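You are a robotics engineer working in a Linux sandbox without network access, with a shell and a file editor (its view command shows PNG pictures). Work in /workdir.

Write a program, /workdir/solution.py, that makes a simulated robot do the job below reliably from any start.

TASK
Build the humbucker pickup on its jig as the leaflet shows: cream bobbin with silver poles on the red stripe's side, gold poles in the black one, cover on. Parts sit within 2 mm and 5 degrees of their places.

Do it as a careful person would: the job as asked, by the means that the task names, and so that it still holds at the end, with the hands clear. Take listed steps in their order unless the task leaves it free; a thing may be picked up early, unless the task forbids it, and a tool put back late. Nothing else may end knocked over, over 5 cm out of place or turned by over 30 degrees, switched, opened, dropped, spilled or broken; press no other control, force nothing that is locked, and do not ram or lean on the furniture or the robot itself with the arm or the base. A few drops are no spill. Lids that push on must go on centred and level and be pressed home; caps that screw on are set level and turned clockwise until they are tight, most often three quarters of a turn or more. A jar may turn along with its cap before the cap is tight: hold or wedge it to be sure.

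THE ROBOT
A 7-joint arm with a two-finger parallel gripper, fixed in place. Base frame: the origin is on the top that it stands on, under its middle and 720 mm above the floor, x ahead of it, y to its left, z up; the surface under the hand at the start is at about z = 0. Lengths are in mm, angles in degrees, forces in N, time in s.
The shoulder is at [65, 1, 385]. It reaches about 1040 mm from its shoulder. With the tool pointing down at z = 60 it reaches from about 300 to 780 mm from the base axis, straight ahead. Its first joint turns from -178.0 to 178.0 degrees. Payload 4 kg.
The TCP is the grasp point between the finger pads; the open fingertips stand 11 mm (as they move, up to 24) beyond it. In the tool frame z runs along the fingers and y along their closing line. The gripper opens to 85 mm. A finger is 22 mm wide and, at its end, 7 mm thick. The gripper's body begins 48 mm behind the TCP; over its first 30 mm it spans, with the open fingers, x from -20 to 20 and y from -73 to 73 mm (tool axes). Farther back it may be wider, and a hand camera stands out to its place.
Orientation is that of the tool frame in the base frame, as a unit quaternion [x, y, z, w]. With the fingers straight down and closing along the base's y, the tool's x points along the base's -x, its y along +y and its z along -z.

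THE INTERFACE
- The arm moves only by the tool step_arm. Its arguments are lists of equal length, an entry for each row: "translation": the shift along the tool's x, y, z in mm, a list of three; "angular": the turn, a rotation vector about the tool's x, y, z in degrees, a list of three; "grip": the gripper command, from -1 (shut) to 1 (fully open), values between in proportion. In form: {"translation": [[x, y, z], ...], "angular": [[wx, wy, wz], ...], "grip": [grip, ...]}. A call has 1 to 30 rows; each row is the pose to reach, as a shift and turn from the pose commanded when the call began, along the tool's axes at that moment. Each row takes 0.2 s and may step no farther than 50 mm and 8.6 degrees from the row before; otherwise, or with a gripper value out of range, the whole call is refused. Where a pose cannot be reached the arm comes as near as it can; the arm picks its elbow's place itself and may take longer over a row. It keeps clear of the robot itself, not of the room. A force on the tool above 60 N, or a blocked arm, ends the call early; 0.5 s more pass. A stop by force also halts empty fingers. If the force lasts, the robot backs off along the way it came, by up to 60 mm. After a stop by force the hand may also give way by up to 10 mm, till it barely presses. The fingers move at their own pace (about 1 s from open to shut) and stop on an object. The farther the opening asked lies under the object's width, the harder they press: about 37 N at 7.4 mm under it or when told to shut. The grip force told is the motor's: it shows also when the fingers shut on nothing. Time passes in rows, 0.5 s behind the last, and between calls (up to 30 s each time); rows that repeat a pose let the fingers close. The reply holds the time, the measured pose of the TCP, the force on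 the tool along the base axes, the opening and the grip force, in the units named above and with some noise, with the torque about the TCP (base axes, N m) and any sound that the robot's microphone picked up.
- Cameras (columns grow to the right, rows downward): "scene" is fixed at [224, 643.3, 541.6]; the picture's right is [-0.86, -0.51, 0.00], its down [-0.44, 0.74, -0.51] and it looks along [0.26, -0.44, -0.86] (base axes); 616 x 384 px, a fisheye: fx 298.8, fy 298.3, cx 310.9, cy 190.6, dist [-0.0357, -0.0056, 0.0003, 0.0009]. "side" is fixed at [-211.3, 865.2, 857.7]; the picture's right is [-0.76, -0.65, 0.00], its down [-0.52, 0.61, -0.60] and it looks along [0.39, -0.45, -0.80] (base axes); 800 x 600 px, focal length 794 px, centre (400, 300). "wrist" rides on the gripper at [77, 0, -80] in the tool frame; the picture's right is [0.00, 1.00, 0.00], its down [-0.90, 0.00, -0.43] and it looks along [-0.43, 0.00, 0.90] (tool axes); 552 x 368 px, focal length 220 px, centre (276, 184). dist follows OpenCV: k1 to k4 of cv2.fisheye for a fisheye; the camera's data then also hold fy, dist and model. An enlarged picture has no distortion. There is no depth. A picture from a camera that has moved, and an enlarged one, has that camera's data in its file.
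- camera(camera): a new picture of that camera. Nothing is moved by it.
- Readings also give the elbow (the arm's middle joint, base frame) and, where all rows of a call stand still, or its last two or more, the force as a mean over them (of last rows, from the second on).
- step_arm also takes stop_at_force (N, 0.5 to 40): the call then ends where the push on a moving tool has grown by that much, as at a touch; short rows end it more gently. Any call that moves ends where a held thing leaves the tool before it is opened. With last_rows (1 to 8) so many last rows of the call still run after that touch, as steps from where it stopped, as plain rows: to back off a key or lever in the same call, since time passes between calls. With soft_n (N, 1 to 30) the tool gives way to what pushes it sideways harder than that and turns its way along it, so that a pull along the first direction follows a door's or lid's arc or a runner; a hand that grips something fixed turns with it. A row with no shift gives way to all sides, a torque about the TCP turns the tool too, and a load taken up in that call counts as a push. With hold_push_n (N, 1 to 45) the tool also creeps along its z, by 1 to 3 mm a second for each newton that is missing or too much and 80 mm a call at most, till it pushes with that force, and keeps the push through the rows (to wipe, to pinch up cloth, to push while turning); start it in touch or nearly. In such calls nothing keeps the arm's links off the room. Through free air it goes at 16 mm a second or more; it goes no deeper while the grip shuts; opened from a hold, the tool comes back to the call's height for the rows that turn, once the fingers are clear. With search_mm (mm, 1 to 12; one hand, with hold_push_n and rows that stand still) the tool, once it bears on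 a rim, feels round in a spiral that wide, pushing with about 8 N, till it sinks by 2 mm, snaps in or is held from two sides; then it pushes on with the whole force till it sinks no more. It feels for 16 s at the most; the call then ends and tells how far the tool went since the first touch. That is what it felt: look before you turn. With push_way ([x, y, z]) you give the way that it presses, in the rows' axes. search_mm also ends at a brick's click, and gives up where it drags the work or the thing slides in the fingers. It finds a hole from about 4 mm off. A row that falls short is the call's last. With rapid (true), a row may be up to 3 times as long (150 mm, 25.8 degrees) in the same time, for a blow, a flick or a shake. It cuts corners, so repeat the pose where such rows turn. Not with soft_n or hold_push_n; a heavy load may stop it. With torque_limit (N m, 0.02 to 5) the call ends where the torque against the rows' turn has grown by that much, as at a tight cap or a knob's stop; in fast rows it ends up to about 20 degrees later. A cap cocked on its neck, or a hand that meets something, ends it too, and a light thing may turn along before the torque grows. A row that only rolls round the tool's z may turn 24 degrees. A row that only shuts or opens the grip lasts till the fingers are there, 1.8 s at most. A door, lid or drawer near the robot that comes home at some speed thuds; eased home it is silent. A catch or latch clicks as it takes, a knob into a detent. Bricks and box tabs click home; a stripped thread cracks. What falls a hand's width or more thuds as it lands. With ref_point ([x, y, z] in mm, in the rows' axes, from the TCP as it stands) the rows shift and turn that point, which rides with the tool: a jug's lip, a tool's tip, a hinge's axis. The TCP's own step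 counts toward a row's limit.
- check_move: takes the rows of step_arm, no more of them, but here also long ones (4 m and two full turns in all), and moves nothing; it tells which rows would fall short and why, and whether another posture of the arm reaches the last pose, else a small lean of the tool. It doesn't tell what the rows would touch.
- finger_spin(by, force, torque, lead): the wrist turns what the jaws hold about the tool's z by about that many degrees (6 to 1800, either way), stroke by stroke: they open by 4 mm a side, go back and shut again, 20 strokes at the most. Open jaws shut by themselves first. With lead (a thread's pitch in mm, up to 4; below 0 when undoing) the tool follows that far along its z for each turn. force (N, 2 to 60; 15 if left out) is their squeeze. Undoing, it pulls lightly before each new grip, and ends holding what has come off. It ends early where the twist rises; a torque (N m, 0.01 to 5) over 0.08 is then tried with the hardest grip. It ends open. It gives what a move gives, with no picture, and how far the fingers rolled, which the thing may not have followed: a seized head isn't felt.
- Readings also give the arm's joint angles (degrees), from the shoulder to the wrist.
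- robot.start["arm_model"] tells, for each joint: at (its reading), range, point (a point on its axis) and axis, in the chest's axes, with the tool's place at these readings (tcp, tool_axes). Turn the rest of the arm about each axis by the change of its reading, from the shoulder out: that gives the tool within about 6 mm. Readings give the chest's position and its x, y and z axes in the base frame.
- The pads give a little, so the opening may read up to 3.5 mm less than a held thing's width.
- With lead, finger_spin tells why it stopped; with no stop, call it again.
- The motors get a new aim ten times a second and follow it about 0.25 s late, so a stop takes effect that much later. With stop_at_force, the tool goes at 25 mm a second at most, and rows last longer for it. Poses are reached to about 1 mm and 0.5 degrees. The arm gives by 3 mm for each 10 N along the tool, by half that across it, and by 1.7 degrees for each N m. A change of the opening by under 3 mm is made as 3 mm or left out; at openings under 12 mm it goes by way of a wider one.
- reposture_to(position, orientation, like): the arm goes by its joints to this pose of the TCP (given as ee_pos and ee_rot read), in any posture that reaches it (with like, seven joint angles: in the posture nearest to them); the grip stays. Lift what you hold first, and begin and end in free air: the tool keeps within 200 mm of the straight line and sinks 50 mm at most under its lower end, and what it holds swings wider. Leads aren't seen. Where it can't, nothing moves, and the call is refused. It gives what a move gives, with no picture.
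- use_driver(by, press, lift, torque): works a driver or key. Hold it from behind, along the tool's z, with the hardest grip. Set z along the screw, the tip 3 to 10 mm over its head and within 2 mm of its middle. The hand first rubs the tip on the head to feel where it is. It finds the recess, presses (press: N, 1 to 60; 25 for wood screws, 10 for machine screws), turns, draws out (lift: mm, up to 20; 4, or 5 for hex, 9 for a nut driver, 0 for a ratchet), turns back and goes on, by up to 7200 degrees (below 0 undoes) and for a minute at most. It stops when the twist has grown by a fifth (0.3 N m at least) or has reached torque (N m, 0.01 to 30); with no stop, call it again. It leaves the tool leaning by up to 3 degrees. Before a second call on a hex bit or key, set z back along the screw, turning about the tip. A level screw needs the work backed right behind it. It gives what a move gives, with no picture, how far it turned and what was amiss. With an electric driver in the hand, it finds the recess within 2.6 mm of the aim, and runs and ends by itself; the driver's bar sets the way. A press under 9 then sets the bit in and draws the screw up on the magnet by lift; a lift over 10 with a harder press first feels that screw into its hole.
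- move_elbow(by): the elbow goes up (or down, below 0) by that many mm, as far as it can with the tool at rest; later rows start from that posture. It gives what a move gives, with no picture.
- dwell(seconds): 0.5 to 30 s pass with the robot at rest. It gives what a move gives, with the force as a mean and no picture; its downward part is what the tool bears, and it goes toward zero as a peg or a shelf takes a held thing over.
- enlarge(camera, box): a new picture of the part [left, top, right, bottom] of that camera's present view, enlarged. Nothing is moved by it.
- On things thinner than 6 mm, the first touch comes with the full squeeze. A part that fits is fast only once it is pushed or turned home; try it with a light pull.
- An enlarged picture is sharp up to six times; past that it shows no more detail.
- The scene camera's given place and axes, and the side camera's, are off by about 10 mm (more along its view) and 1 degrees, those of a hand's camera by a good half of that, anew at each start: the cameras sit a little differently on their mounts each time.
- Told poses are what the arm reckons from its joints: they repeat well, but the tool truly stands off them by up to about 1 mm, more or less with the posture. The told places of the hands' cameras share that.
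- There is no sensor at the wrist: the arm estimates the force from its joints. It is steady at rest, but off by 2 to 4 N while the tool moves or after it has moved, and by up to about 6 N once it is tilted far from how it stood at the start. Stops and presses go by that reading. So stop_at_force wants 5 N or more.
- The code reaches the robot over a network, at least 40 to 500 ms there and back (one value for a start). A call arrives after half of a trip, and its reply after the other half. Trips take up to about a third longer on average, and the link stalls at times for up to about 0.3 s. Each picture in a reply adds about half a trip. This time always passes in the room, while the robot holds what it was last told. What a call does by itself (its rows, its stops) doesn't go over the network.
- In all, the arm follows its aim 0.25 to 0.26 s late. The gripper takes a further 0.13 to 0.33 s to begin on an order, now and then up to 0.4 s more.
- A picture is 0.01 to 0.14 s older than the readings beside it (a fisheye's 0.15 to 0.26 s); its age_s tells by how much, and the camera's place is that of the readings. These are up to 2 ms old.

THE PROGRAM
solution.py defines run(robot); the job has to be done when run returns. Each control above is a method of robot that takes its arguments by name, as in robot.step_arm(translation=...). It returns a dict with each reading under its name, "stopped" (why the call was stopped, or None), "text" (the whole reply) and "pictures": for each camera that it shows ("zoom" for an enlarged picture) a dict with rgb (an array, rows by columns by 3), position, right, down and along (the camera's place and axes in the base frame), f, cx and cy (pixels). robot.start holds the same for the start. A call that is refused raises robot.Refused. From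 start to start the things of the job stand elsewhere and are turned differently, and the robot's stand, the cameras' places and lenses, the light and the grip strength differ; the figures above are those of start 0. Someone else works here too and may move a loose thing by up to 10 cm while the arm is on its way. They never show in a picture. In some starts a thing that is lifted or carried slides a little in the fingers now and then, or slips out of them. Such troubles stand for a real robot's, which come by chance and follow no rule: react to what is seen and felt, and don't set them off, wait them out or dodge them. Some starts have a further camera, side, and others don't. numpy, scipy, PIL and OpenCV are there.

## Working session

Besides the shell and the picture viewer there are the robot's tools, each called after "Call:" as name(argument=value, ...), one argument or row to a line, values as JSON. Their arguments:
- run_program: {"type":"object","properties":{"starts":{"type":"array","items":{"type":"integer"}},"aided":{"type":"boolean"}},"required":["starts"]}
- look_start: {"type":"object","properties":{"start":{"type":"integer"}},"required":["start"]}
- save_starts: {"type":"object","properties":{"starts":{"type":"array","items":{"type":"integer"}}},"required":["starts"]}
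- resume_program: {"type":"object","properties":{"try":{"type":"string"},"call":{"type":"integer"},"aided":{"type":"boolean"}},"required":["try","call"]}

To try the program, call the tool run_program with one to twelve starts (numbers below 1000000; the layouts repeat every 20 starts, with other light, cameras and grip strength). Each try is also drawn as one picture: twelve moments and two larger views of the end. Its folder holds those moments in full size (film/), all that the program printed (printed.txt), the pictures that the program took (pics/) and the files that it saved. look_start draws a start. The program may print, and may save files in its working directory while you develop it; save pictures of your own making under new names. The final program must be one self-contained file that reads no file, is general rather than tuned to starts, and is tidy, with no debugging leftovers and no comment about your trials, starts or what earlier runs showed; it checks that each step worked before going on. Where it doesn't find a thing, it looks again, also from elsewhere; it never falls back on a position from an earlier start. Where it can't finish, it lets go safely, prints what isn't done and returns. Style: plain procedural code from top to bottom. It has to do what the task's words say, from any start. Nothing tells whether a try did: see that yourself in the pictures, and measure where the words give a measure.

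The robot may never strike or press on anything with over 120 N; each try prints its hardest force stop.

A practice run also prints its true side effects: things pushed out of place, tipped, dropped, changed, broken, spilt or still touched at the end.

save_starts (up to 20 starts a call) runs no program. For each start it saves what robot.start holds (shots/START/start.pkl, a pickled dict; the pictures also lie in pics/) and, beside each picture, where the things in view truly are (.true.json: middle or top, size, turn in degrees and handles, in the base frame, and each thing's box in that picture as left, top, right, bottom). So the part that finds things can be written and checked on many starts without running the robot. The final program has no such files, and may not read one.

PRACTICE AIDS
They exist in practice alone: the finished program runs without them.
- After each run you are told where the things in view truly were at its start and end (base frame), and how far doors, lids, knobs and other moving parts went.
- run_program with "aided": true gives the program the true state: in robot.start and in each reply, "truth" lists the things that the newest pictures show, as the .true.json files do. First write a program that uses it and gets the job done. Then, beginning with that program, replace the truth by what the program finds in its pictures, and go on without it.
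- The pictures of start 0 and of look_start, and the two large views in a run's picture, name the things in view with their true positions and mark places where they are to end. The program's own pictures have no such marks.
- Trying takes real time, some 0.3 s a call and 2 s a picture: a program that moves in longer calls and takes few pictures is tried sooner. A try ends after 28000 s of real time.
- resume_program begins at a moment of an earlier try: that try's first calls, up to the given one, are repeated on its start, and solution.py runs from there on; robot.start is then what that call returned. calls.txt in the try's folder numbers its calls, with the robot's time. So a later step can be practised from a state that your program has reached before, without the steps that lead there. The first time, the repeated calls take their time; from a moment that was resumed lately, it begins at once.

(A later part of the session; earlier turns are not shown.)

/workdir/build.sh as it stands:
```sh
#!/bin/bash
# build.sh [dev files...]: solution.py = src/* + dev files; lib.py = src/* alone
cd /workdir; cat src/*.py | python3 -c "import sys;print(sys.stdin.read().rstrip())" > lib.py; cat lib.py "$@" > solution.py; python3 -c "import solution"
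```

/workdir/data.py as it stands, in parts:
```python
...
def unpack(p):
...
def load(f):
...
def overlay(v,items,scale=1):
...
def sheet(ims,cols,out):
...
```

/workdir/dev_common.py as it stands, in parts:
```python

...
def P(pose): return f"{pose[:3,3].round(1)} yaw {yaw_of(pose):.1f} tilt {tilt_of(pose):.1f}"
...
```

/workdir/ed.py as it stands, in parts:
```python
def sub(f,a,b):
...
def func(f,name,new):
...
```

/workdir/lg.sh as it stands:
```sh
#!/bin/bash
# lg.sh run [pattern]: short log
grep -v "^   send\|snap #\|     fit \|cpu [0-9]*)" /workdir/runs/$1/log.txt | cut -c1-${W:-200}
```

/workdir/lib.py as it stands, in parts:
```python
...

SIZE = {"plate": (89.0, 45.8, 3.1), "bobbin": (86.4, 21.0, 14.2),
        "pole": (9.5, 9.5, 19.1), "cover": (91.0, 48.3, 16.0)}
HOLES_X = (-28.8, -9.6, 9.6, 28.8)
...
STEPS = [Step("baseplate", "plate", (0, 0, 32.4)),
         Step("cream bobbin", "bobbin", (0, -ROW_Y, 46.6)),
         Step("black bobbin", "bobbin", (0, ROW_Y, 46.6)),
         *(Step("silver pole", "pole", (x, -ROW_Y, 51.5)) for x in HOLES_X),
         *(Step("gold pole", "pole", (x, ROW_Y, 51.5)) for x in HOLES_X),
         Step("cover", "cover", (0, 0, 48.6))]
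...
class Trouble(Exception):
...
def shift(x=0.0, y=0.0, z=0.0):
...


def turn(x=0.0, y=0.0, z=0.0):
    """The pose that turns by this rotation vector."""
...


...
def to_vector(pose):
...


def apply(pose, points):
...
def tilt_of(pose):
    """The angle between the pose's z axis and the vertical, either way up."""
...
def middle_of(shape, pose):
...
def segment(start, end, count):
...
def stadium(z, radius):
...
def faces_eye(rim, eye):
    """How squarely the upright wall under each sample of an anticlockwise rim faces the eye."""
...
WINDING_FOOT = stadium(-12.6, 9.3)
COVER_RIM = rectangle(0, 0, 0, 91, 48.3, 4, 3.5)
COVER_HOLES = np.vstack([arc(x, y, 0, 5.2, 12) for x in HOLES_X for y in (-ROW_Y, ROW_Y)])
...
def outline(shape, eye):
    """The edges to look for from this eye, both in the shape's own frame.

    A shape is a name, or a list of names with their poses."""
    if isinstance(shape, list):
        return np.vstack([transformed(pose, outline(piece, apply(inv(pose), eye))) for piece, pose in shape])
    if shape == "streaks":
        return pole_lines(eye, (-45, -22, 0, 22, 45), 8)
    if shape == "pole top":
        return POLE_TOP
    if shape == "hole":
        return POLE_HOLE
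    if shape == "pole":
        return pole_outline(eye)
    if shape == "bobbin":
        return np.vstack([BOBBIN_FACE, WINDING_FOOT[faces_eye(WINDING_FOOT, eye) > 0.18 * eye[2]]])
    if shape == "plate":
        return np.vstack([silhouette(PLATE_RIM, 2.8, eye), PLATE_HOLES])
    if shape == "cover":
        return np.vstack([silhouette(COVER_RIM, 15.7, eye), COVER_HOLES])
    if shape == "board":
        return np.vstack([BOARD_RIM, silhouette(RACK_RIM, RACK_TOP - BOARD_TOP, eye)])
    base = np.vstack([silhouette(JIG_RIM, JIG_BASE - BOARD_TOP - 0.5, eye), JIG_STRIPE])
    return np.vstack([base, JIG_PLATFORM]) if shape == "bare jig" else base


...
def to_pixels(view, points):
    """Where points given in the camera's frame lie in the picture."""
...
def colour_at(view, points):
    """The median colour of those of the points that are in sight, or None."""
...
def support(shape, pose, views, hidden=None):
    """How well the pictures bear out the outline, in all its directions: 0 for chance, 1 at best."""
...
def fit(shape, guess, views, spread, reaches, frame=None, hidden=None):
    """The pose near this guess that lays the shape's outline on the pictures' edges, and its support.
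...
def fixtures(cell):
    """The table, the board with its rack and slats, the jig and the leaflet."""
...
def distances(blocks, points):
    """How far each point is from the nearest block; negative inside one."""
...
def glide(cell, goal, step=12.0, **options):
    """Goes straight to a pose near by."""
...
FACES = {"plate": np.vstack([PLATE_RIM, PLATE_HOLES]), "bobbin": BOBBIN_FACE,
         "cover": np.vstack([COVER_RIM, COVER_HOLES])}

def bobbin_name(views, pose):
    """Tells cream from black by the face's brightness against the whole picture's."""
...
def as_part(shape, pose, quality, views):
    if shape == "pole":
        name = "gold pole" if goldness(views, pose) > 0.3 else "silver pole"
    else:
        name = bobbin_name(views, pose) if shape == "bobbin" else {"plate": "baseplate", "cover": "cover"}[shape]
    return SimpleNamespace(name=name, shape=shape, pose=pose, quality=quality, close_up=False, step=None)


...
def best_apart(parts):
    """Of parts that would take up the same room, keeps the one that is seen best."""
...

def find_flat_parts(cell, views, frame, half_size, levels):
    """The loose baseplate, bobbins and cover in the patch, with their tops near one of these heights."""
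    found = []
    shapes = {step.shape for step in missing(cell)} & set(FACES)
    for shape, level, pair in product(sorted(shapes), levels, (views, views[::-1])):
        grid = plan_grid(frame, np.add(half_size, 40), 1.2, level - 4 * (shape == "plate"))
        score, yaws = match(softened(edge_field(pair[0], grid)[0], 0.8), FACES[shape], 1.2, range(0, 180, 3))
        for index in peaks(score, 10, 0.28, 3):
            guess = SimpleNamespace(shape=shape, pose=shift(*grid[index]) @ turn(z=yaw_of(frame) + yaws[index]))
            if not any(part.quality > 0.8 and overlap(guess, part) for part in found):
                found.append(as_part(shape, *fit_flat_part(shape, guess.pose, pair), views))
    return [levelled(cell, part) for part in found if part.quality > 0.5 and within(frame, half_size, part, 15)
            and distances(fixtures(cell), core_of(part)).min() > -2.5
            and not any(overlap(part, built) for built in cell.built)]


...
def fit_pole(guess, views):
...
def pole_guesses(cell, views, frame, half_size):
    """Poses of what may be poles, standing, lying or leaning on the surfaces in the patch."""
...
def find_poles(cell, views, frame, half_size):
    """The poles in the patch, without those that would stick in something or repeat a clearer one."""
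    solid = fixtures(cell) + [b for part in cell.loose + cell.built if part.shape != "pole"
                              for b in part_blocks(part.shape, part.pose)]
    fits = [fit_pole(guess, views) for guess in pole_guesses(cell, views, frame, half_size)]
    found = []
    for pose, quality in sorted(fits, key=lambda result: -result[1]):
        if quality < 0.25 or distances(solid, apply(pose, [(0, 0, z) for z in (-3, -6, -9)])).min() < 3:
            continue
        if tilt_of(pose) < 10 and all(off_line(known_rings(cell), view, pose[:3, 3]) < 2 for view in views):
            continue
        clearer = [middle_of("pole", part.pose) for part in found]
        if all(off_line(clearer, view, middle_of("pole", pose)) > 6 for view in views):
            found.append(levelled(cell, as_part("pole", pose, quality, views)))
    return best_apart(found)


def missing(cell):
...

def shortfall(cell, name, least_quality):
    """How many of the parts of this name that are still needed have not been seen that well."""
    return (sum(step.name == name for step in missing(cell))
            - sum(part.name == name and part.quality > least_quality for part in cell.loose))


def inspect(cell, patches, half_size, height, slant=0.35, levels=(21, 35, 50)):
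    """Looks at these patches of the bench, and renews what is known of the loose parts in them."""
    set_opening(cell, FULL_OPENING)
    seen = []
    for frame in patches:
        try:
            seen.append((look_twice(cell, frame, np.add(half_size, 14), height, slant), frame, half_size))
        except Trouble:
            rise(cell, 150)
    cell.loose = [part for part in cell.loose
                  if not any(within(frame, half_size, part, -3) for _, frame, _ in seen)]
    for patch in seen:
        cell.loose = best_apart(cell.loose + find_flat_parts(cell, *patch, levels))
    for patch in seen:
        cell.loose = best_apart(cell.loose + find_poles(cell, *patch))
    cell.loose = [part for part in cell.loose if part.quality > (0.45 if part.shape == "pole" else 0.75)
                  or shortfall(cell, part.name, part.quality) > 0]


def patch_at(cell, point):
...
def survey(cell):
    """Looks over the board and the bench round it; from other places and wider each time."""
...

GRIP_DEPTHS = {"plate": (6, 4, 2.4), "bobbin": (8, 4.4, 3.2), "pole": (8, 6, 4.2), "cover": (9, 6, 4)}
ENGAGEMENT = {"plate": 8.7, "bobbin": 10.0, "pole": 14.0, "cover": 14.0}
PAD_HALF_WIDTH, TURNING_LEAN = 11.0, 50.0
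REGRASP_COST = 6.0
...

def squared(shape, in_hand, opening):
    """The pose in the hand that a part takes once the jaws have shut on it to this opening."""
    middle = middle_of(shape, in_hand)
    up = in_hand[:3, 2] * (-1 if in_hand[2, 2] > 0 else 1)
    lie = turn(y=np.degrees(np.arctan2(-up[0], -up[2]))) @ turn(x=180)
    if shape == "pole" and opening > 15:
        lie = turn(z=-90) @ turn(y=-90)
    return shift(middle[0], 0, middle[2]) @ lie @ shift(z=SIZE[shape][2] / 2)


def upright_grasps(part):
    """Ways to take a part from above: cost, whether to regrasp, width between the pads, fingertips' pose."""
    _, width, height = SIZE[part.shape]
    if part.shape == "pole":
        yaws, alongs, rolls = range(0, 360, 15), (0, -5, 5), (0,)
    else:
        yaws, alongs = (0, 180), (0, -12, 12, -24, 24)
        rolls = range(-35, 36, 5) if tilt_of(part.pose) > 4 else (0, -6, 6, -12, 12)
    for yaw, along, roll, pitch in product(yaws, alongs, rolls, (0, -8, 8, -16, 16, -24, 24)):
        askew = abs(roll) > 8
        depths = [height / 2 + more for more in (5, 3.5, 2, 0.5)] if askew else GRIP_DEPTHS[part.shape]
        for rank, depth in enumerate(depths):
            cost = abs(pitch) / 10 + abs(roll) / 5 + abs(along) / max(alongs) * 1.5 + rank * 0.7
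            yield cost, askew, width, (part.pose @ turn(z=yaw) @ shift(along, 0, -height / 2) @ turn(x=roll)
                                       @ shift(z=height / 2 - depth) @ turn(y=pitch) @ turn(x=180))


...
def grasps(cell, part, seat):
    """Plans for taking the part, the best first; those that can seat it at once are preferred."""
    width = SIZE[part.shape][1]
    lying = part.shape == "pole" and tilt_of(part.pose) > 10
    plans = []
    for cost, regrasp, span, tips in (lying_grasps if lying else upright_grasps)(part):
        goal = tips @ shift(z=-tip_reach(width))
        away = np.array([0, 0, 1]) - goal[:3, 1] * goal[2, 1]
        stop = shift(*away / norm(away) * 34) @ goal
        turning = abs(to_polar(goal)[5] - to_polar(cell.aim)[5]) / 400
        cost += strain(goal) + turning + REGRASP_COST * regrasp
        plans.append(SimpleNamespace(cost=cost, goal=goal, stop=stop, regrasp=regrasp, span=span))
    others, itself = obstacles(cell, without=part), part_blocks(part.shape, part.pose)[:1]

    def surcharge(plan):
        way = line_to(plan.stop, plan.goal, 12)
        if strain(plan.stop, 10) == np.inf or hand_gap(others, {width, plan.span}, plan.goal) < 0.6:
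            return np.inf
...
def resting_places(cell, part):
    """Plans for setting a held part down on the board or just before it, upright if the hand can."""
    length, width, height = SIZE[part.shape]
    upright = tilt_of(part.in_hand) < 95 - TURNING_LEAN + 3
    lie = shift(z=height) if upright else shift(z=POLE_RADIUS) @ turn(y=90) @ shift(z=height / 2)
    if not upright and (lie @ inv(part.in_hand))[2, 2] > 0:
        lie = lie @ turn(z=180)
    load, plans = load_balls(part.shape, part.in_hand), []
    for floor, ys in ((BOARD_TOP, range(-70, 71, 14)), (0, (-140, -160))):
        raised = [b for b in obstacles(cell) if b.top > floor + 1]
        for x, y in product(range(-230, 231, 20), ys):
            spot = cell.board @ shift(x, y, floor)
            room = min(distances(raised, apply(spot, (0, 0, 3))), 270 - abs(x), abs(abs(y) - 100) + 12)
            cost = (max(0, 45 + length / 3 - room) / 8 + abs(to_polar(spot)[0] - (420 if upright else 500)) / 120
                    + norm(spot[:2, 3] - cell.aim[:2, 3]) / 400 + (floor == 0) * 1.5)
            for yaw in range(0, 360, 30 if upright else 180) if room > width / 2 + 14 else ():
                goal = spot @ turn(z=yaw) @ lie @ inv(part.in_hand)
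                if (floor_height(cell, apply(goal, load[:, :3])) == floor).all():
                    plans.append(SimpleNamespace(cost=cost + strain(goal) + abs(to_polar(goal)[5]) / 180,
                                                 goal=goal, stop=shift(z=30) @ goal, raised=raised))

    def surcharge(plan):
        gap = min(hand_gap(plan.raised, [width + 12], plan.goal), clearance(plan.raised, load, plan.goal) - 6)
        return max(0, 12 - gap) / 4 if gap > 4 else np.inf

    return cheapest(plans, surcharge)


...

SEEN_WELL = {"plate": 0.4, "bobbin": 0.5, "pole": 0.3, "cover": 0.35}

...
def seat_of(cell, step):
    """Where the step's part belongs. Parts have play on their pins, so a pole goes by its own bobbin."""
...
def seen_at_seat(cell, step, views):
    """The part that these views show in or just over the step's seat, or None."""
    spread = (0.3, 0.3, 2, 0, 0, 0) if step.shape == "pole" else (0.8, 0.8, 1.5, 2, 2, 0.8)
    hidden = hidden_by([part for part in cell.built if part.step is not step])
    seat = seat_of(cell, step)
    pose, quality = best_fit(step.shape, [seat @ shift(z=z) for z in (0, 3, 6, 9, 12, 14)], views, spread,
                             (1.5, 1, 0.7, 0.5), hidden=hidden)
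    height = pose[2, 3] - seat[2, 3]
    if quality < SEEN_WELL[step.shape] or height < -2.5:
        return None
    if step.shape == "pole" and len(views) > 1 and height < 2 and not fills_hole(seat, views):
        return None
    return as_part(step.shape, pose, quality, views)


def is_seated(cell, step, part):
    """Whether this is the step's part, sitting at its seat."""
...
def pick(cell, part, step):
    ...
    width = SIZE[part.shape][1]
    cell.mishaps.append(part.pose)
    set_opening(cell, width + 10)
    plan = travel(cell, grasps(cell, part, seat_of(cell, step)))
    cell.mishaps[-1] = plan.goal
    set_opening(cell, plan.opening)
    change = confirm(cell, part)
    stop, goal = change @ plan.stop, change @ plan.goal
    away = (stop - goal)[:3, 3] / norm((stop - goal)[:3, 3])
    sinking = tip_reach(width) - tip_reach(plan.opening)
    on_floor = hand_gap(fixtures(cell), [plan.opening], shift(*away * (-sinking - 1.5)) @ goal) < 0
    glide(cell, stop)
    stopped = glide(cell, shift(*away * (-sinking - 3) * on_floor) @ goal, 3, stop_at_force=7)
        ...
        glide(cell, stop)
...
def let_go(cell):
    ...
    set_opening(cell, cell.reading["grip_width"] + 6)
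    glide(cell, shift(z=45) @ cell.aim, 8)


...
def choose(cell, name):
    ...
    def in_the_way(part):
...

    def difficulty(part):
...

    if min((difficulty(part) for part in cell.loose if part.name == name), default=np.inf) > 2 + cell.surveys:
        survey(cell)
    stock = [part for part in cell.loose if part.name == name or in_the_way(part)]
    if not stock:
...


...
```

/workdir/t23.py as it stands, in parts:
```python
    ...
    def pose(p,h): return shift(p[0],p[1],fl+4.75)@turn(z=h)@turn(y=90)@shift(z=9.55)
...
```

View /workdir/pics/a.png

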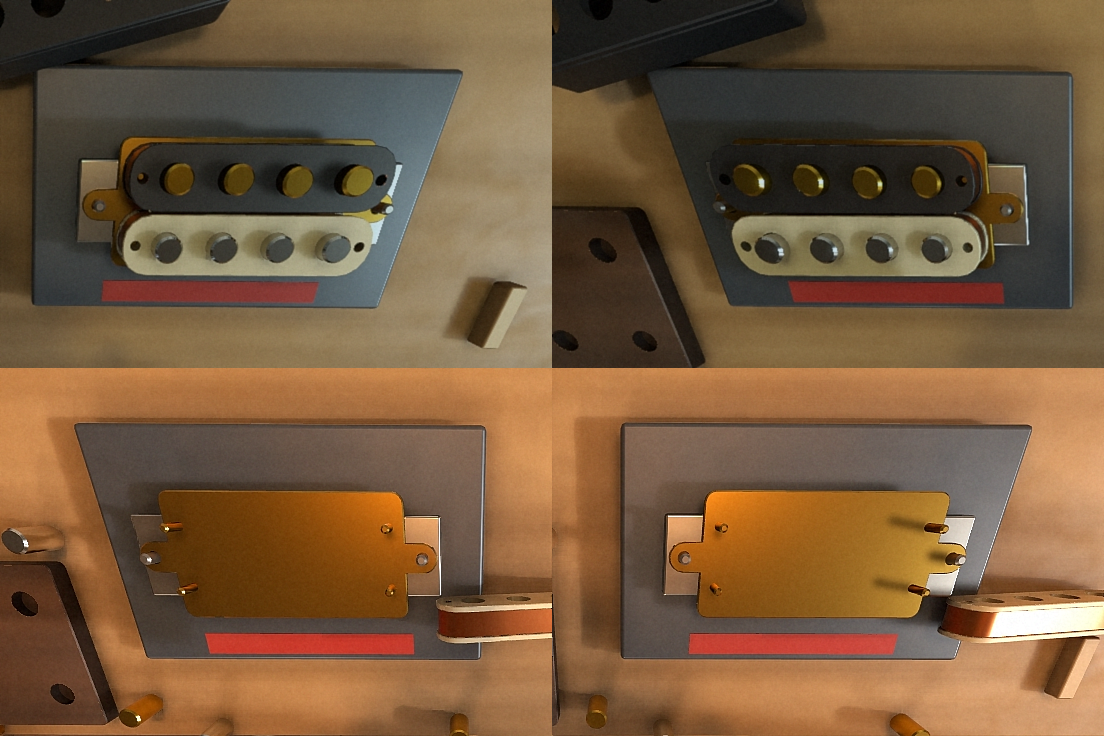

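```bash
cd /workdir && W=200 ./lg.sh 020_start310 | grep -n "not in the fingers" | head -3; W=200 ./lg.sh 020_start310 | grep -B4 "^ ! pick: the silver pole is not in" | grep "plan\|confirmed" | cut -c1-200; grep -B4 "^ ! pick: the silver pole is not in" runs/020_start310/log.txt | grep send | cut -c1-210 | head -14
```

```text
407: ! pick: the silver pole is not in the fingers
408:! try_step: the silver pole is not in the fingers
425: ! pick: the silver pole is not in the fingers
    plan {'cost': 6.2, 'regrasp': True, 'span': 9.5, 'opening': 24.5} goal [ 502.9 -154.    44.1] yaw -0.6 tilt 15.3
    confirmed silver pole q0.52 [ 496.3 -152.6   23.7] yaw 179.9 tilt 34.8 LYING | off truth [-0.8  0.4  4.3] yaw 90.0 tilt 90
    plan {'cost': 6.2, 'regrasp': True, 'span': 9.5, 'opening': 24.5} goal [ 503.3 -151.    43.7] yaw 3.3 tilt 15.2
    confirmed silver pole q0.45 [ 496.3 -150.8   23.4] yaw -178.9 tilt 34.8 LYING | off truth [-0.9  0.4  3.9] yaw 90.0 tilt 90
    plan {'cost': 6.2, 'regrasp': True, 'span': 9.5, 'opening': 24.5} goal [ 504.3 -154.4   43.7] yaw 3.8 tilt 14.2
    confirmed silver pole q0.43 [ 498.7 -153.6   23.5] yaw -177.0 tilt 35.8 LYING | off truth [ 1.4 -0.2  3.9] yaw 90.0 tilt 90
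    plan {'cost': 6.1, 'regrasp': True, 'span': 9.5, 'opening': 24.5} goal [ 502.6 -153.3   43.9] yaw 1.1 tilt 15.6
    confirmed silver pole q0.44 [ 496.2 -153.    23.5] yaw -179.7 tilt 34.4 LYING | off truth [-0.9  0.1  4.1] yaw 90.0 tilt 90
    plan {'cost': 6.1, 'regrasp': True, 'span': 9.5, 'opening': 15.5} goal [ 502.6 -154.    44.3] yaw -0.5 tilt 14.8
    confirmed silver pole q0.35 [ 496.1 -152.7   24. ] yaw 179.8 tilt 35.2 LYING | off truth [-1.1  0.3  4.5] yaw 90.0 tilt 90
    plan {'cost': 0.0, 'regrasp': False, 'span': 9.5, 'opening': 19.5} goal [ 632.7 -268.2   60.4] yaw -0.1 tilt 0.0
    confirmed silver pole q0.45 [ 630.7 -270.5   44.2] yaw 179.9 tilt 0.0 | off truth [ 125.7 -117.5   20.7] yaw 90.0 tilt 90
    plan {'cost': 17.3, 'regrasp': True, 'span': 12.0, 'opening': 16.0} goal [ 510.4 -153.4   39.3] yaw -170.3 tilt 0.0
    confirmed silver pole q0.46 [ 496.7 -153.4   24.1] yaw -179.1 tilt 34.1 LYING | off truth [-0.3 -0.2  4.8] yaw 90.0 tilt 90
   send n2 t650.5 [ 502.6 -152.6   78.1] yaw -0.1 tilt 15.3 err [ 0.5 -0.3 -0.2] F[0.5, -0.2, -1.3] w24.5 q[-29, 47, -9, 117, 12, 3, 12]  
   send n13 t653.9 [ 502.6 -152.6   44.1] yaw -0.1 tilt 15.3 err [ 0.1 -0.  -0.5] F[0.2, -0.2, 0.9] w24.5 q[-28, 51, -7, 117, 12, -2, 12] {'stop_at_force': 7} 
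   send n4 t656.2 [ 502.6 -152.6   44. ] yaw -0.1 tilt 15.3 err [ 0.1 -0.  -0.1] F[0.8, 0.2, 1.2] w0.0 q[-28, 51, -7, 117, 12, -2, 12]  
   send n2 t684.8 [ 502.6 -150.7   77.7] yaw 1.1 tilt 15.2 err [ 0.3  0.5 -0.2] F[0.2, -0.8, -1.7] w24.5 q[-31, 47, -10, 117, 12, 2, 14]  
   send n13 t688.1 [ 502.6 -150.7   43.7] yaw 1.1 tilt 15.2 err [0.1 0.2 0. ] F[0.8, 3.0, 0.4] w24.5 q[-29, 52, -8, 117, 12, -2, 14] {'stop_at_force': 7} 
   send n4 t690.2 [ 502.6 -150.6   43.7] yaw 1.1 tilt 15.3 err [0.2 0.1 0.5] F[0.8, 1.6, 0.8] w0.0 q[-29, 52, -8, 116, 12, -1, 14]  
   send n2 t719.4 [ 505.3 -153.3   77.7] yaw 3.0 tilt 14.2 err [ 0.  -0.5  0.5] F[-2.1, -0.4, -1.7] w24.8 q[-31, 47, -10, 116, 12, 5, 15]  
   send n13 t722.7 [ 505.3 -153.3   43.7] yaw 3.0 tilt 14.2 err [ 0.   0.3 -0.7] F[0.0, -0.3, 0.3] w24.8 q[-29, 52, -8, 115, 13, 0, 15] {'stop_at_force': 7} 
   send n4 t725.0 [ 505.3 -153.2   43.6] yaw 3.1 tilt 14.2 err [0.4 0.1 0.3] F[1.6, 1.0, 2.9] w0.0 q[-29, 52, -8, 115, 12, 0, 15]  
   send n2 t817.2 [ 502.4 -152.9   77.9] yaw 0.3 tilt 15.6 err [ 0.1  0.  -0.3] F[-0.5, 1.3, -2.8] w24.0 q[-30, 47, -10, 117, 4, 2, 21]  
   send n13 t820.5 [ 502.4 -152.9   43.9] yaw 0.3 tilt 15.6 err [0.2 0.1 0.3] F[-1.1, 2.1, -0.6] w24.0 q[-30, 52, -9, 117, 4, -2, 22] {'stop_at_force': 7} 
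   send n4 t822.6 [ 502.4 -152.9   43.9] yaw 0.3 tilt 15.6 err [ 0.2 -0.2  0.2] F[-0.8, 0.9, -0.8] w0.0 q[-29, 52, -8, 117, 4, -2, 21]  
   send n2 t1196.8 [ 502.6 -152.7   78.3] yaw -0.2 tilt 14.8 err [ 0.1 -0.  -0.5] F[-0.1, 0.0, -0.3] w16.0 q[132, -51, 149, 118, 83, 16, -52]  
   send n13 t1200.2 [ 502.6 -152.7   44.3] yaw -0.2 tilt 14.8 err [ 0.3 -0.2 -0.3] F[-1.0, 0.3, -0.2] w16.0 q[130, -58, 146, 117, 99, 21, -64] {'stop_at_force': 7} 
```

```bash
cd /workdir && grep -h -A8 "> seen_at_seat.*cover" runs/01[6-9]*/log.txt runs/02*/log.txt | grep "at seat" | sed 's/.*cover q/q/' | awk '{print $1}' | sort | tr '\n' ' '; echo; for s in plate bobbin; do grep -h "at seat.*$s q" runs/01[7-9]*/log.txt runs/02*/log.txt | sed "s/.*$s q/q/" | awk '{print $1}' | sort | uniq -c | awk '{printf "%s(%s) ",$2,$1}'; echo; done; grep -h "at seat.*pole q" runs/02*/log.txt | sed "s/.*pole q/q/" | awk '{print substr($1,1,4)}' | sort | uniq -c | awk '{printf "%s(%s) ",$2,$1}'
```

```text
q0.48 q0.49 q0.62 q0.62 q0.68 q0.69 q0.70 q0.73 q0.74 q0.74 q0.75 q0.75 q0.75 q0.75 q0.76 q0.76 q0.76 q0.76 q0.77 q0.77 q0.77 q0.78 q0.78 q0.78 q0.79 q0.79 q0.79 q0.80 q0.80 q0.80 q0.80 q0.80 q0.80 q0.81 q0.81 q0.81 q0.81 q0.81 q0.83 q0.83 q0.83 q0.84 q0.84 q0.85 q0.85 q0.86 q0.86 q0.86 q0.87 q0.87 q0.88 q0.88 q0.89 
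q0.57(1) q0.59(2) q0.62(2) q0.64(2) q0.65(6) q0.66(5) q0.67(1) q0.68(10) q0.69(7) q0.70(5) q0.71(4) q0.72(5) q0.73(5) q0.75(4) q0.76(3) 
q0.59(1) q0.75(1) q0.82(1) q0.84(1) q0.85(1) q0.86(3) q0.87(8) q0.88(6) q0.89(12) q0.90(13) q0.91(11) q0.92(8) q0.93(15) q0.94(14) q0.95(25) q0.96(27) q0.97(7) 
q0.4(1) q0.5(8) q0.6(55) q0.7(31) q0.8(26) 
```

```bash
cd /workdir && grep -H -A8 "> seen_at_seat.*cover" runs/01[6-9]*/log.txt runs/02*/log.txt | grep "at seat" | grep "q0.4\|q0.6" | cut -c1-220; grep -n "snap #" runs/020_start310/log.txt | awk -F: '$1>1000' | head -0; awk '/DROP silver/{n++} n>=2' runs/020_start310/log.txt | grep "snap #\|DROP\|not in the" | head -24 | tr '\n' ';' | cut -c1-900
```

```text
runs/017_start17/log.txt-    at seat [ 0.96  0.3  -0.14 -0.03 -0.32 -0.14] cover q0.68 [480.2 -70.   48.5] yaw -0.2 tilt 0.3 | off truth [ 0.3  0.  -0.5] yaw 0.0 tilt 0
runs/017_start25/log.txt-    at seat [ 0.52  0.72 -0.72  0.13  1.96  0.33] cover q0.62 [181.  470.   47.9] yaw -89.6 tilt 2.0 | off truth [ 1.  -0.8 -1.1] yaw -90.0 tilt 0
runs/018_start201/log.txt-    at seat [-0.71  0.29  0.2   0.21  0.73 -0.22] cover q0.62 [388.5 289.6  48.8] yaw 44.8 tilt 0.8
runs/018_start206/log.txt-    at seat [-0.34  0.52 -1.1   0.14  0.81  0.33] cover q0.49 [ 469.3 -180.1   47.5] yaw -179.7 tilt 0.8
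runs/020_start301/log.txt-    at seat [-0.29  0.01 -1.25  1.28  1.26  0.02] cover q0.48 [389.3 289.9  47.3] yaw 45.2 tilt 1.8 | off truth [95.1 -5.1 16.3] yaw 59.0 tilt 15
runs/020_start310/log.txt-    at seat [-0.19  0.45  0.3  -0.23  1.08 -0.05] cover q0.69 [ 420.5 -180.3   48.9] yaw -180.0 tilt 1.1 | off truth [ 0.7 -0.3 -0.1] yaw 0.0 tilt 0
DROP silver pole at [-10.4 -21.   96.4] yaw 180.0 tilt 0.1 w 0.0;   snap #73 ['look_at_jig'] f466;   snap #74 ['look_at_jig'] f480;   snap #75 ['inspect'] f507;   snap #76 ['inspect'] f503;   snap #77 ['confirm'] f1321;   snap #78 ['measure_in_hand'] f1222;   snap #79 ['insert'] f431;   snap #80 ['try_step'] f466;   snap #81 ['try_step'] f1292;   snap #82 ['confirm'] f1323;DROP silver pole at [  8.7 -20.8  95.3] yaw -179.9 tilt 0.1 w 0.0;   snap #83 ['look_at_jig'] f478;   snap #84 ['look_at_jig'] f476;   snap #85 ['confirm'] f1321;   snap #86 ['inspect'] f507;   snap #87 ['inspect'] f510;   snap #88 ['confirm'] f1323; ! pick: the silver pole is not in the fingers;! try_step: the silver pole is not in the fingers;   snap #89 ['inspect'] f509;   snap #90 ['inspect'] f506;   snap #91 ['confirm'] f1323; ! pick: the silver pole is not in the fingers;
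```

```bash
cd /workdir && cat > t25.py <<'E'
import pickle, jd, cv2, numpy as np
from data import unpack, sheet
d=pickle.load(open('runs/020_start310/job.pkl','rb')); e=pickle.load(open('runs/018_start206/job.pkl','rb'))
ims=[s['rgb'] for s in (d['shots'][86],d['shots'][87],d['shots'][88],d['shots'][85],e['shots'][-3],e['shots'][-1])]
cv2.imwrite('pics/a.png',np.vstack([np.hstack(ims[:3]),np.hstack(ims[3:])])[...,::-1])
print([t for t in d['shots'][88]['truth'] if 'silver' in t['name']], d['jig'][:3,3], d['board'][:3,3])
E
python3 t25.py; grep -A30 "> insert.*cover" runs/018_start206/log.txt | tail -3 | cut -c1-200;  grep "at seat.*cover" runs/018_start206/log.txt
```

```text
[{'name': 'silver pole piece', 'centre': [505.0, -153.0, 14.0], 'size': [10.0, 10.0, 19.0], 'yaw': 90.0, 'tilt': 90, 'foot_top_z': [7.0, 21.0]}, {'name': 'silver pole piece', 'centre': [411.0, -168.0, 42.0], 'size': [10.0, 10.0, 19.0], 'yaw': 159.0, 'tilt': 0, 'foot_top_z': [32.0, 51.0]}, {'name': 'silver pole piece', 'centre': [431.0, -169.0, 42.0], 'size': [10.0, 10.0, 19.0], 'yaw': -30.0, 'tilt': 0, 'foot_top_z': [32.0, 51.0]}, {'name': 'silver pole piece', 'centre': [449.0, -169.0, 42.0], 'size': [10.0, 10.0, 19.0], 'yaw': -13.0, 'tilt': 0, 'foot_top_z': [32.0, 51.0]}] [ 420.67 -179.98    0.  ] [ 420.17 -189.78    0.  ]
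     fit assembly #[96] q0.26 moved [-0.87 -0.31  0.    0.    0.   -0.2 ]
     fit jig #[96] q0.95 moved [-0.03  0.05 -0.37 -0.01  0.23  0.07]
     fit bobbin #[96] q0.11 moved [ 0.35  0.36  0.13  0.    0.   -0.03]
    at seat [-0.06  0.63 -0.02 -0.11  1.13  0.53] cover q0.86 [ 470.3 -180.3   48.6] yaw -179.6 tilt 1.1
    at seat [-0.34  0.52 -1.1   0.14  0.81  0.33] cover q0.49 [ 469.3 -180.1   47.5] yaw -179.7 tilt 0.8
```

View /workdir/pics/a.png

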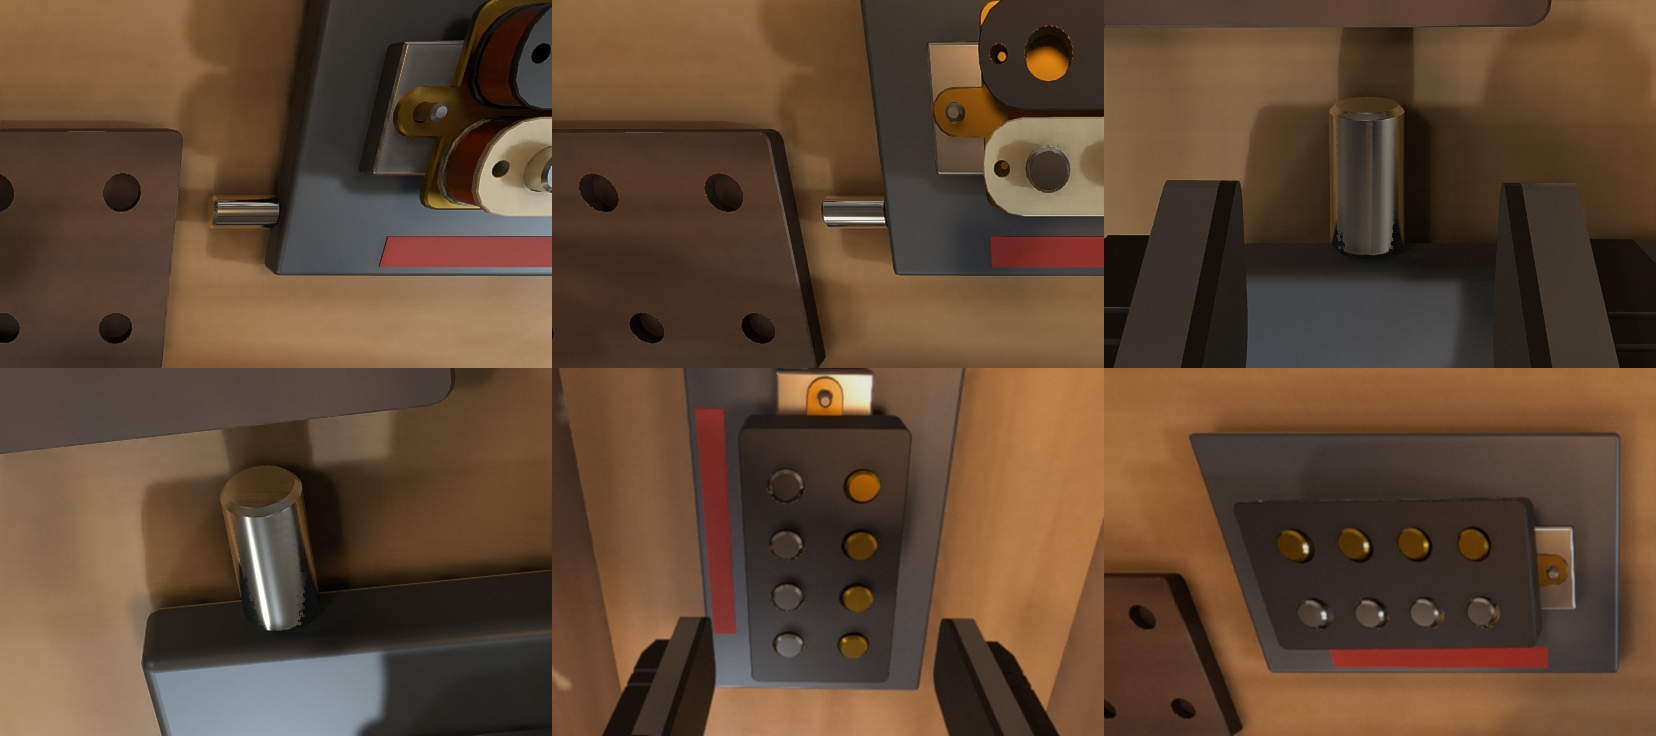

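```bash
cd /workdir && cat > t26.py <<'E'
import pickle, glob, numpy as np, lib as L
from data import unpack
def shade(view,pose):
    face = L.apply(pose, [(x, y, 0) for x in (-19.2, 0, 19.2) for y in (-6, 0, 6)])
    c=L.colour_at(view,face)
    return np.nan if c is None else c[1]/np.median(view.rgb[...,1])
cov=[];unc=[]
for f in sorted(glob.glob('runs/01[789]*/job.pkl')+glob.glob('runs/02*/job.pkl')):
    d=pickle.load(open(f,'rb'))
    seat=d['jig']@L.shift(*L.STEPS[1].place)
    for e in d['events']:
        if e['ctx']=='seen_at_seat' and e['shape'] in('cover','pole') and (e['shape']=='cover' or len(e['views'])==2):
            k=(f[5:-8],tuple(e['views']))
            l=cov if e['shape']=='cover' else unc
            if not any(x[0]==k for x in l): l.append((k,[round(shade(unpack(d['shots'][i]),seat),2) for i in e['views']]))
print(len(cov),sorted(cov,key=lambda x:-max(x[1]))[:6])
print(len(unc),sorted(unc,key=lambda x:min(x[1]))[:6])
E
python3 t26.py; cat > t27.py <<'E'
import pickle, numpy as np, lib as L
from data import unpack
from types import SimpleNamespace as NS
d=pickle.load(open('runs/020_start310/job.pkl','rb'))
cell=NS(jig=d['jig'],board=d['board'],leaflet=d['leaflet'],loose=[],built=[])
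for idx in ((86,87),(89,90)):
    views=[unpack(d['shots'][i]) for i in idx]; fr=L.patch_at(cell,np.array([504,-153,0]))
    for g in L.pole_guesses(cell,views,fr,(30,25)):
        p,q=L.fit_pole(g,views)
        print(round(q,2),L.middle_of('pole',p).round(1),round(L.tilt_of(p),1),round(L.distances(L.fixtures(cell),L.apply(p,[(0,0,z) for z in(-3,-6,-9)])).min(),1))
    print()
E
python3 t27.py
```

```text
53 [(('020_start301', (118, 119)), [np.float32(1.62), np.float32(2.07)]), (('017_start29', (99,)), [np.float32(0.89)]), (('017_start18', (110, 111)), [np.float32(0.87), np.float32(0.53)]), (('017_start27', (106,)), [np.float32(0.86)]), (('018_start209', (103,)), [np.float32(0.86)]), (('017_start16', (95, 96)), [np.float32(0.48), np.float32(0.85)])]
90 [(('017_start27', (72, 73)), [np.float32(1.53), np.float32(1.3)]), (('020_start301', (115, 116)), [np.float32(1.68), np.float32(1.42)]), (('020_start301', (79, 80)), [np.float32(1.71), np.float32(1.43)]), (('018_start206', (84, 85)), [np.float32(1.76), np.float32(1.45)]), (('020_start301', (82, 83)), [np.float32(1.46), np.float32(1.74)]), (('018_start206', (60, 61)), [np.float32(1.78), np.float32(1.47)])]
-0.01 [ 516.3 -155.9   18.6] 0.0 8.9
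0.04 [ 508.7 -168.2   18.6] 0.0 10.1
0.17 [ 502.1 -147.    18.7] 0.0 6.4
0.08 [ 479.8 -170.4   29.7] 0.0 1.7
0.01 [ 494.3 -160.9   29.8] 0.0 10.1
0.58 [ 505.2 -152.7   14. ] 90.0 3.0
0.27 [ 506.5 -157.8   13.1] 81.9 3.2
0.09 [ 513.6 -155.7   12.1] 87.5 2.8
0.41 [ 504.2 -154.3   17.2] 89.0 2.0
0.47 [ 504.5 -154.3   18.2] 54.8 3.9
0.47 [ 505.6 -154.4   18.5] 54.9 4.5
-0.01 [ 499.4 -171.5   19. ] 56.1 2.6
0.07 [ 520.6 -141.    17.7] 81.8 4.3
0.03 [ 520.8 -141.6   18.2] 58.8 4.4
0.1 [ 520.5 -150.3   17.4] 82.3 4.6
0.09 [ 520.4 -160.4   17.3] 89.3 4.7
0.24 [ 504.5 -155.7   21.6] 85.0 2.5
0.34 [ 504.7 -155.2   21.6] 59.0 5.8
0.06 [ 504.3 -155.6   22.5] 52.9 3.4
-0.03 [ 499.7 -172.1   21.6] 88.2 4.3
-0.05 [ 499.3 -171.3   23. ] 55.9 4.7
-0.06 [ 499.4 -169.3   23.8] 54.0 3.8
0.04 [ 521.5 -150.9   21.9] 83.1 4.9
-0.08 [ 521.2 -150.9   22.1] 56.2 5.9
0.04 [ 503.  -167.5   26.7] 55.6 4.8
-0.03 [ 497.9 -173.    27.8] 88.9 8.0
-0.04 [ 498.1 -172.7   28.3] 58.7 4.9
0.09 [ 501.3 -159.6   27.3] 57.1 9.1

0.06 [ 512.4 -144.2   18.6] 0.0 10.1
0.04 [ 523.5 -164.7   27.5] 0.0 10.2
0.07 [ 523.4 -153.4   27.5] 0.0 10.2
0.12 [ 533.8 -163.3   27.6] 0.0 10.1
0.04 [ 497.8 -160.2   29.8] 0.0 10.3
0.69 [ 505.3 -150.4   13.4] 88.2 3.0
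0.22 [ 505.6 -142.6   12.2] 86.0 2.8
0.41 [ 504.7 -154.9   13.8] 87.4 2.5
-0.04 [ 500.9 -169.6   13.3] 58.6 0.9
0.12 [ 511.6 -150.9   13. ] 87.5 3.7
0.55 [ 504.4 -150.    17.6] 88.1 2.2
0.42 [ 504.4 -149.    17.9] 54.6 3.7
0.34 [ 504.6 -148.9   16.7] 53.5 3.6
0.23 [ 504.  -143.2   17.8] 85.3 1.8
0.19 [ 504.4 -143.2   18.4] 57.0 3.6
0.25 [ 504.2 -156.4   18.7] 88.9 2.0
0.26 [ 504.6 -156.3   19.6] 51.6 5.1
0.1 [ 504.5 -156.2   16.9] 56.4 3.4
0.04 [ 520.7 -138.2   16.6] 89.5 4.5
0.02 [ 520.7 -137.1   16.6] 61.5 4.5
0.36 [ 504.2 -149.    20.2] 88.1 2.0
0.33 [ 503.8 -149.1   23.4] 53.4 7.5
0.13 [ 504.4 -148.7   23.4] 52.0 3.5
-0.06 [ 499.6 -171.1   22.3] 89.8 4.4
-0.04 [ 499.7 -171.5   22.4] 64.3 3.0
0.3 [ 504.2 -155.4   19.8] 88.7 2.0
0.23 [ 505.1 -156.2   23.1] 68.0 6.4
0.08 [ 504.4 -155.6   22.6] 60.0 3.1
0.04 [ 521.2 -166.6   22.8] 88.8 6.2
0.04 [ 521.4 -166.6   22.8] 55.5 6.3
0.03 [ 496.3 -145.4   22.4] 59.1 -1.2
0.17 [ 504.4 -143.    22.9] 56.7 7.1
-0.2 [ 499.1 -169.3   27.6] 89.3 7.8
-0.07 [ 498.8 -169.5   27.4] 52.4 4.3
0.19 [ 503.5 -150.2   27. ] 89.8 6.9
0.28 [ 504.5 -150.1   24.9] 57.2 8.8
0.08 [ 504.6 -150.    26.6] 47.4 4.5
```

```bash
cd /workdir && cat > e1.py <<'E'
from ed import sub, func
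sub(7,'''[(0, 0, z) for z in (-3, -6, -9)])).min() < 3:''','''[(0, 0, z) for z in (-5, -7, -9.5)])).min() < 3:''')
sub(9,'''    return as_part(step.shape, pose, quality, views)


def is_seated''','''    if step.shape == "cover" and bobbin_name(views, seat_of(cell, STEPS[1])) == "cream bobbin":
        return None
    return as_part(step.shape, pose, quality, views)


def is_seated''')
sub(1,'''SIZE = {"plate": (89.0, 45.8, 3.1), "bobbin": (86.4, 21.0, 14.2),
''','''# Length, width and height by shape; "edgewise" is a bobbin that has come to lie on its side.
SIZE = {"plate": (89.0, 45.8, 3.1), "bobbin": (86.4, 21.0, 14.2), "edgewise": (86.4, 14.2, 21.0),
''')
sub(2,'''COVER_RIM =''','''FLANGES = np.vstack([stadium(z, 10.5) for z in (0, -1.6, -12.6, -14.2)])
WINDING_ENDS = np.vstack([segment((x, 0, -2.5), (x, 0, -11.7), 10) for x in (-42, 42)])
COVER_RIM =''')
sub(2,'''    if shape == "plate":
''','''    if shape == "flanges":
        return np.vstack([FLANGES[faces_eye(FLANGES, eye) > 0.3 * norm(eye)], WINDING_ENDS])
    if shape == "edgewise":
        return outline([("flanges", shift(0, 7.1, -10.5) @ turn(x=-90))], eye)
    if shape == "plate":
''')
sub(7,'''         "cover": np.vstack([COVER_RIM, COVER_HOLES])}''','''         "cover": np.vstack([COVER_RIM, COVER_HOLES]), "edgewise": outline("edgewise", np.array([0, 0, 200]))}''')
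sub(7,'''        name = bobbin_name(views, pose) if shape == "bobbin" else {"plate": "baseplate", "cover": "cover"}[shape]
''','''        name = {"plate": "baseplate", "edgewise": "bobbin", "cover": "cover"}.get(shape) or bobbin_name(views, pose)
''')
sub(7,'''def find_flat_parts(cell, views, frame, half_size, levels):
    """The loose baseplate, bobbins and cover in the patch, with their tops near one of these heights."""
    found = []
    shapes = {step.shape for step in missing(cell)} & set(FACES)
''','''def find_flat_parts(cell, views, frame, half_size, shapes, levels):
    """The loose parts of these shapes in the patch, with their tops near one of these heights."""
    found = []
''')
func(7,'shortfall','''
def may_be(name, other):
    """Whether two names can mean the same part; a bobbin on its side is just a "bobbin"."""
    return name in other or other in name


def shortfall(cell, name, least_quality):
    """How many of the parts of this name that are still needed have not been seen that well."""
    return (sum(may_be(step.name, name) for step in missing(cell))
            - sum(may_be(part.name, name) and part.quality > least_quality for part in cell.loose))
''')
sub(7,'''    for patch in seen:
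        cell.loose = best_apart(cell.loose + find_flat_parts(cell, *patch, levels))
''','''    shapes = {step.shape for step in missing(cell)} - {"pole"}
    for patch in seen:
        cell.loose = best_apart(cell.loose + find_flat_parts(cell, *patch, shapes, levels))
    for patch in seen:
        if shortfall(cell, "bobbin", 0.6) > 0:
            cell.loose = best_apart(cell.loose + find_flat_parts(cell, *patch, ["edgewise"], levels))
''')
sub(8,'''GRIP_DEPTHS = {"plate": (6, 4, 2.4), "bobbin": (8, 4.4, 3.2), "pole": (8, 6, 4.2), "cover": (9, 6, 4)}''',
'''GRIP_DEPTHS = {"plate": (6, 4, 2.4), "bobbin": (8, 4.4, 3.2), "edgewise": (7, 5),
               "pole": (8, 6, 4.2), "cover": (9, 6, 4)}''')
sub(8,'''PAD_HALF_WIDTH, TURNING_LEAN = 11.0, 50.0''','''PAD_HALF_WIDTH, TURNING_LEAN, TOPPLING_LEAN = 11.0, 50.0, 46.0''')
sub(8,'''def squared(''','''def way_out(tool):
    """The most upward direction in which the fingers can leave what is between them."""
    way = np.array([0, 0, 1]) - tool[:3, 1] * tool[2, 1]
    return way / norm(way)


def squared(''')
sub(8,'''            yield cost, askew, width, (part.pose @ turn(z=yaw) @ shift(along, 0, -height / 2) @ turn(x=roll)
                                       @ shift(z=height / 2 - depth) @ turn(y=pitch) @ turn(x=180))''',
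'''            tips = (part.pose @ turn(z=yaw) @ shift(along, 0, -height / 2) @ turn(x=roll)
                    @ shift(z=height / 2 - depth) @ turn(y=pitch) @ turn(x=180))
            yield cost, askew or part.shape == "edgewise", width, tips''')
sub(8,'''        away = np.array([0, 0, 1]) - goal[:3, 1] * goal[2, 1]
        stop = shift(*away / norm(away) * 34) @ goal
''','''        stop = shift(*way_out(goal) * 34) @ goal
''')
sub(8,'''        lie = lie @ turn(z=180)
''','''        lie = lie @ turn(z=180)
    if part.shape == "edgewise":
        lie = shift(y=height / 2) @ turn(x=TOPPLING_LEAN) @ shift(0, width / 2, height)
''')
sub(8,'''    """Plans for setting a held part down on the board or just before it, upright if the hand can."""''',
'''    """Plans for setting a held part down on the board or just before it, upright if the hand can.

    A bobbin on its side is leant over so far that it falls flat."""''')
sub(9,'''SEEN_WELL = {"plate": 0.4, "bobbin": 0.5,''','''SEEN_WELL = {"plate": 0.4, "bobbin": 0.5, "edgewise": 0.35,''')
sub(9,'''    away = (stop - goal)[:3, 3] / norm((stop - goal)[:3, 3])
''','''    away = way_out(goal)
''')
sub(9,'''    glide(cell, shift(z=45) @ cell.aim, 8)''','''    glide(cell, shift(*way_out(cell.aim) * 45) @ cell.aim, 8)''')
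sub(9,'''    if min((difficulty(part) for part in cell.loose if part.name == name), default=np.inf) > 2 + cell.surveys:
        survey(cell)
    stock = [part for part in cell.loose if part.name == name or in_the_way(part)]''','''    if all(difficulty(part) > 2 + cell.surveys for part in cell.loose if may_be(part.name, name)):
        survey(cell)
    stock = [part for part in cell.loose if may_be(part.name, name) or in_the_way(part)]''')
E
python3 e1.py; ./build.sh dev_common.py dev_job.py; cat > t28.py <<'E'
import pickle, sys, glob, numpy as np, lib as L
from data import unpack, overlay, sheet
from types import SimpleNamespace as NS
from multiprocessing import Pool
# edgewise search over all inspect pairs of some runs
def pairs(d):
    idx=[i for i,s in enumerate(d['shots']) if s['ctx'][-1:]==['inspect']]
    return [(a,b) for a,b in zip(idx[::2],idx[1::2]) if b==a+1]
def centre(views):
    pts=[]
    for v in views:
        r=v.pose[:3,:3]@np.r_[(np.array([275.5,183.5])-v.centre)/v.focal,1]; e=v.pose[:3,3]; pts.append(e+r*(15-e[2])/r[2])
    return np.mean(pts,0)
def work(a):
    f,n=a; d=pickle.load(open(f,'rb')); out=[]
    cell=NS(jig=d['jig'],board=d['board'],leaflet=d['leaflet'],loose=[],built=[])
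    for p in pairs(d)[:n]:
        views=[unpack(d['shots'][i]) for i in p]; fr=L.patch_at(cell,centre(views))
        tr=[t for t in d['shots'][p[1]]['truth'] or [] if 'bobbin' in t['name']]
        for part in L.best_apart(L.find_flat_parts(cell,views,fr,(105,92),['edgewise'],(21,35,50))):
            m=L.middle_of('edgewise',part.pose); t=min(tr,key=lambda t:L.norm(m-t['centre'])) if tr else None
            out.append(f"{f[5:-8]} {p} q{part.quality:.2f} at {L.apply(L.inv(cell.board),m).round(0)} tilt {L.tilt_of(part.pose):.0f} "+(f"off {(m-t['centre']).round(1)} truetilt {t['tilt']}" if t else ''))
    return out
if __name__=='__main__':
    fs=[f for a in sys.argv[2:] for f in sorted(glob.glob(f'runs/{a}*/job.pkl'))]
    with Pool(2) as P:
        for o in P.imap(work,[(f,int(sys.argv[1])) for f in fs]): print('\n'.join(o),flush=True) if o else 0
E
time python3 t28.py 22 020_start306 020_start303
```

```text
020_start306 (11, 12) q0.52 at [-252.  -57.   16.] tilt 36 off [416.6  62.    0.2] truetilt 0
020_start306 (13, 14) q0.55 at [-95.   8.  43.] tilt 17 off [259.7  -3.   27. ] truetilt 0
020_start306 (27, 28) q0.59 at [ 98. -31.  28.] tilt 7 off [-0.7 -2.2  1. ] truetilt 90
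020_start306 (29, 30) q0.80 at [ 98. -34.  28.] tilt 12 off [-0.   0.7  0.5] truetilt 90
020_start306 (53, 54) q0.73 at [101. -31.  33.] tilt 17 off [-3.2 -2.1  5.7] truetilt 90
020_start303 (101, 102) q0.53 at [ -3. -43.  33.] tilt 21 off [-22.    2.5  -6.5] truetilt 0
real	0m59.005s
user	1m52.621s
sys	0m0.472s
```

```bash
cd /workdir && cat > t29.py <<'E'
import pickle, numpy as np, lib as L, cv2
from data import unpack, overlay, sheet
d=pickle.load(open('runs/020_start306/job.pkl','rb'))
ims=[]
for p in ((27,28),(29,30),(25,26)):
    views=[unpack(d['shots'][i]) for i in p]
    g=L.shift(372,-157,37.5)
    pose,q=L.fit('edgewise',g,views,(2,2,2,5,5,3),(2,1.5,1,.7,.5)); print(q,L.to_vector(pose).round(1),[round(L.support('edgewise',pose,[v]),2) for v in views])
    for v in views:
        px=L.to_pixels(v,L.apply(L.inv(v.pose),pose[:3,3]))
        im=overlay(v,[('edgewise',pose)],3); x,y=(px*3).astype(int); im=cv2.copyMakeBorder(im,400,400,400,400,cv2.BORDER_CONSTANT)
        ims.append(im[y+400-90:y+400+130,x+400-330:x+400+330])
sheet(ims,2,'a.png')
E
python3 t29.py
```

```text
0.5936111778020858 [ 370.4 -157.1   37.1   -2.7   -3.1    0.9] [0.61, 0.58]
0.7843155503273009 [ 371.1 -157.8   36.     3.8   -6.6   -0.2] [0.76, 0.81]
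0.4648621827363968 [ 371.6 -157.3   37.4   -2.    -1.3    1.5] [0.78, 0.15]
```

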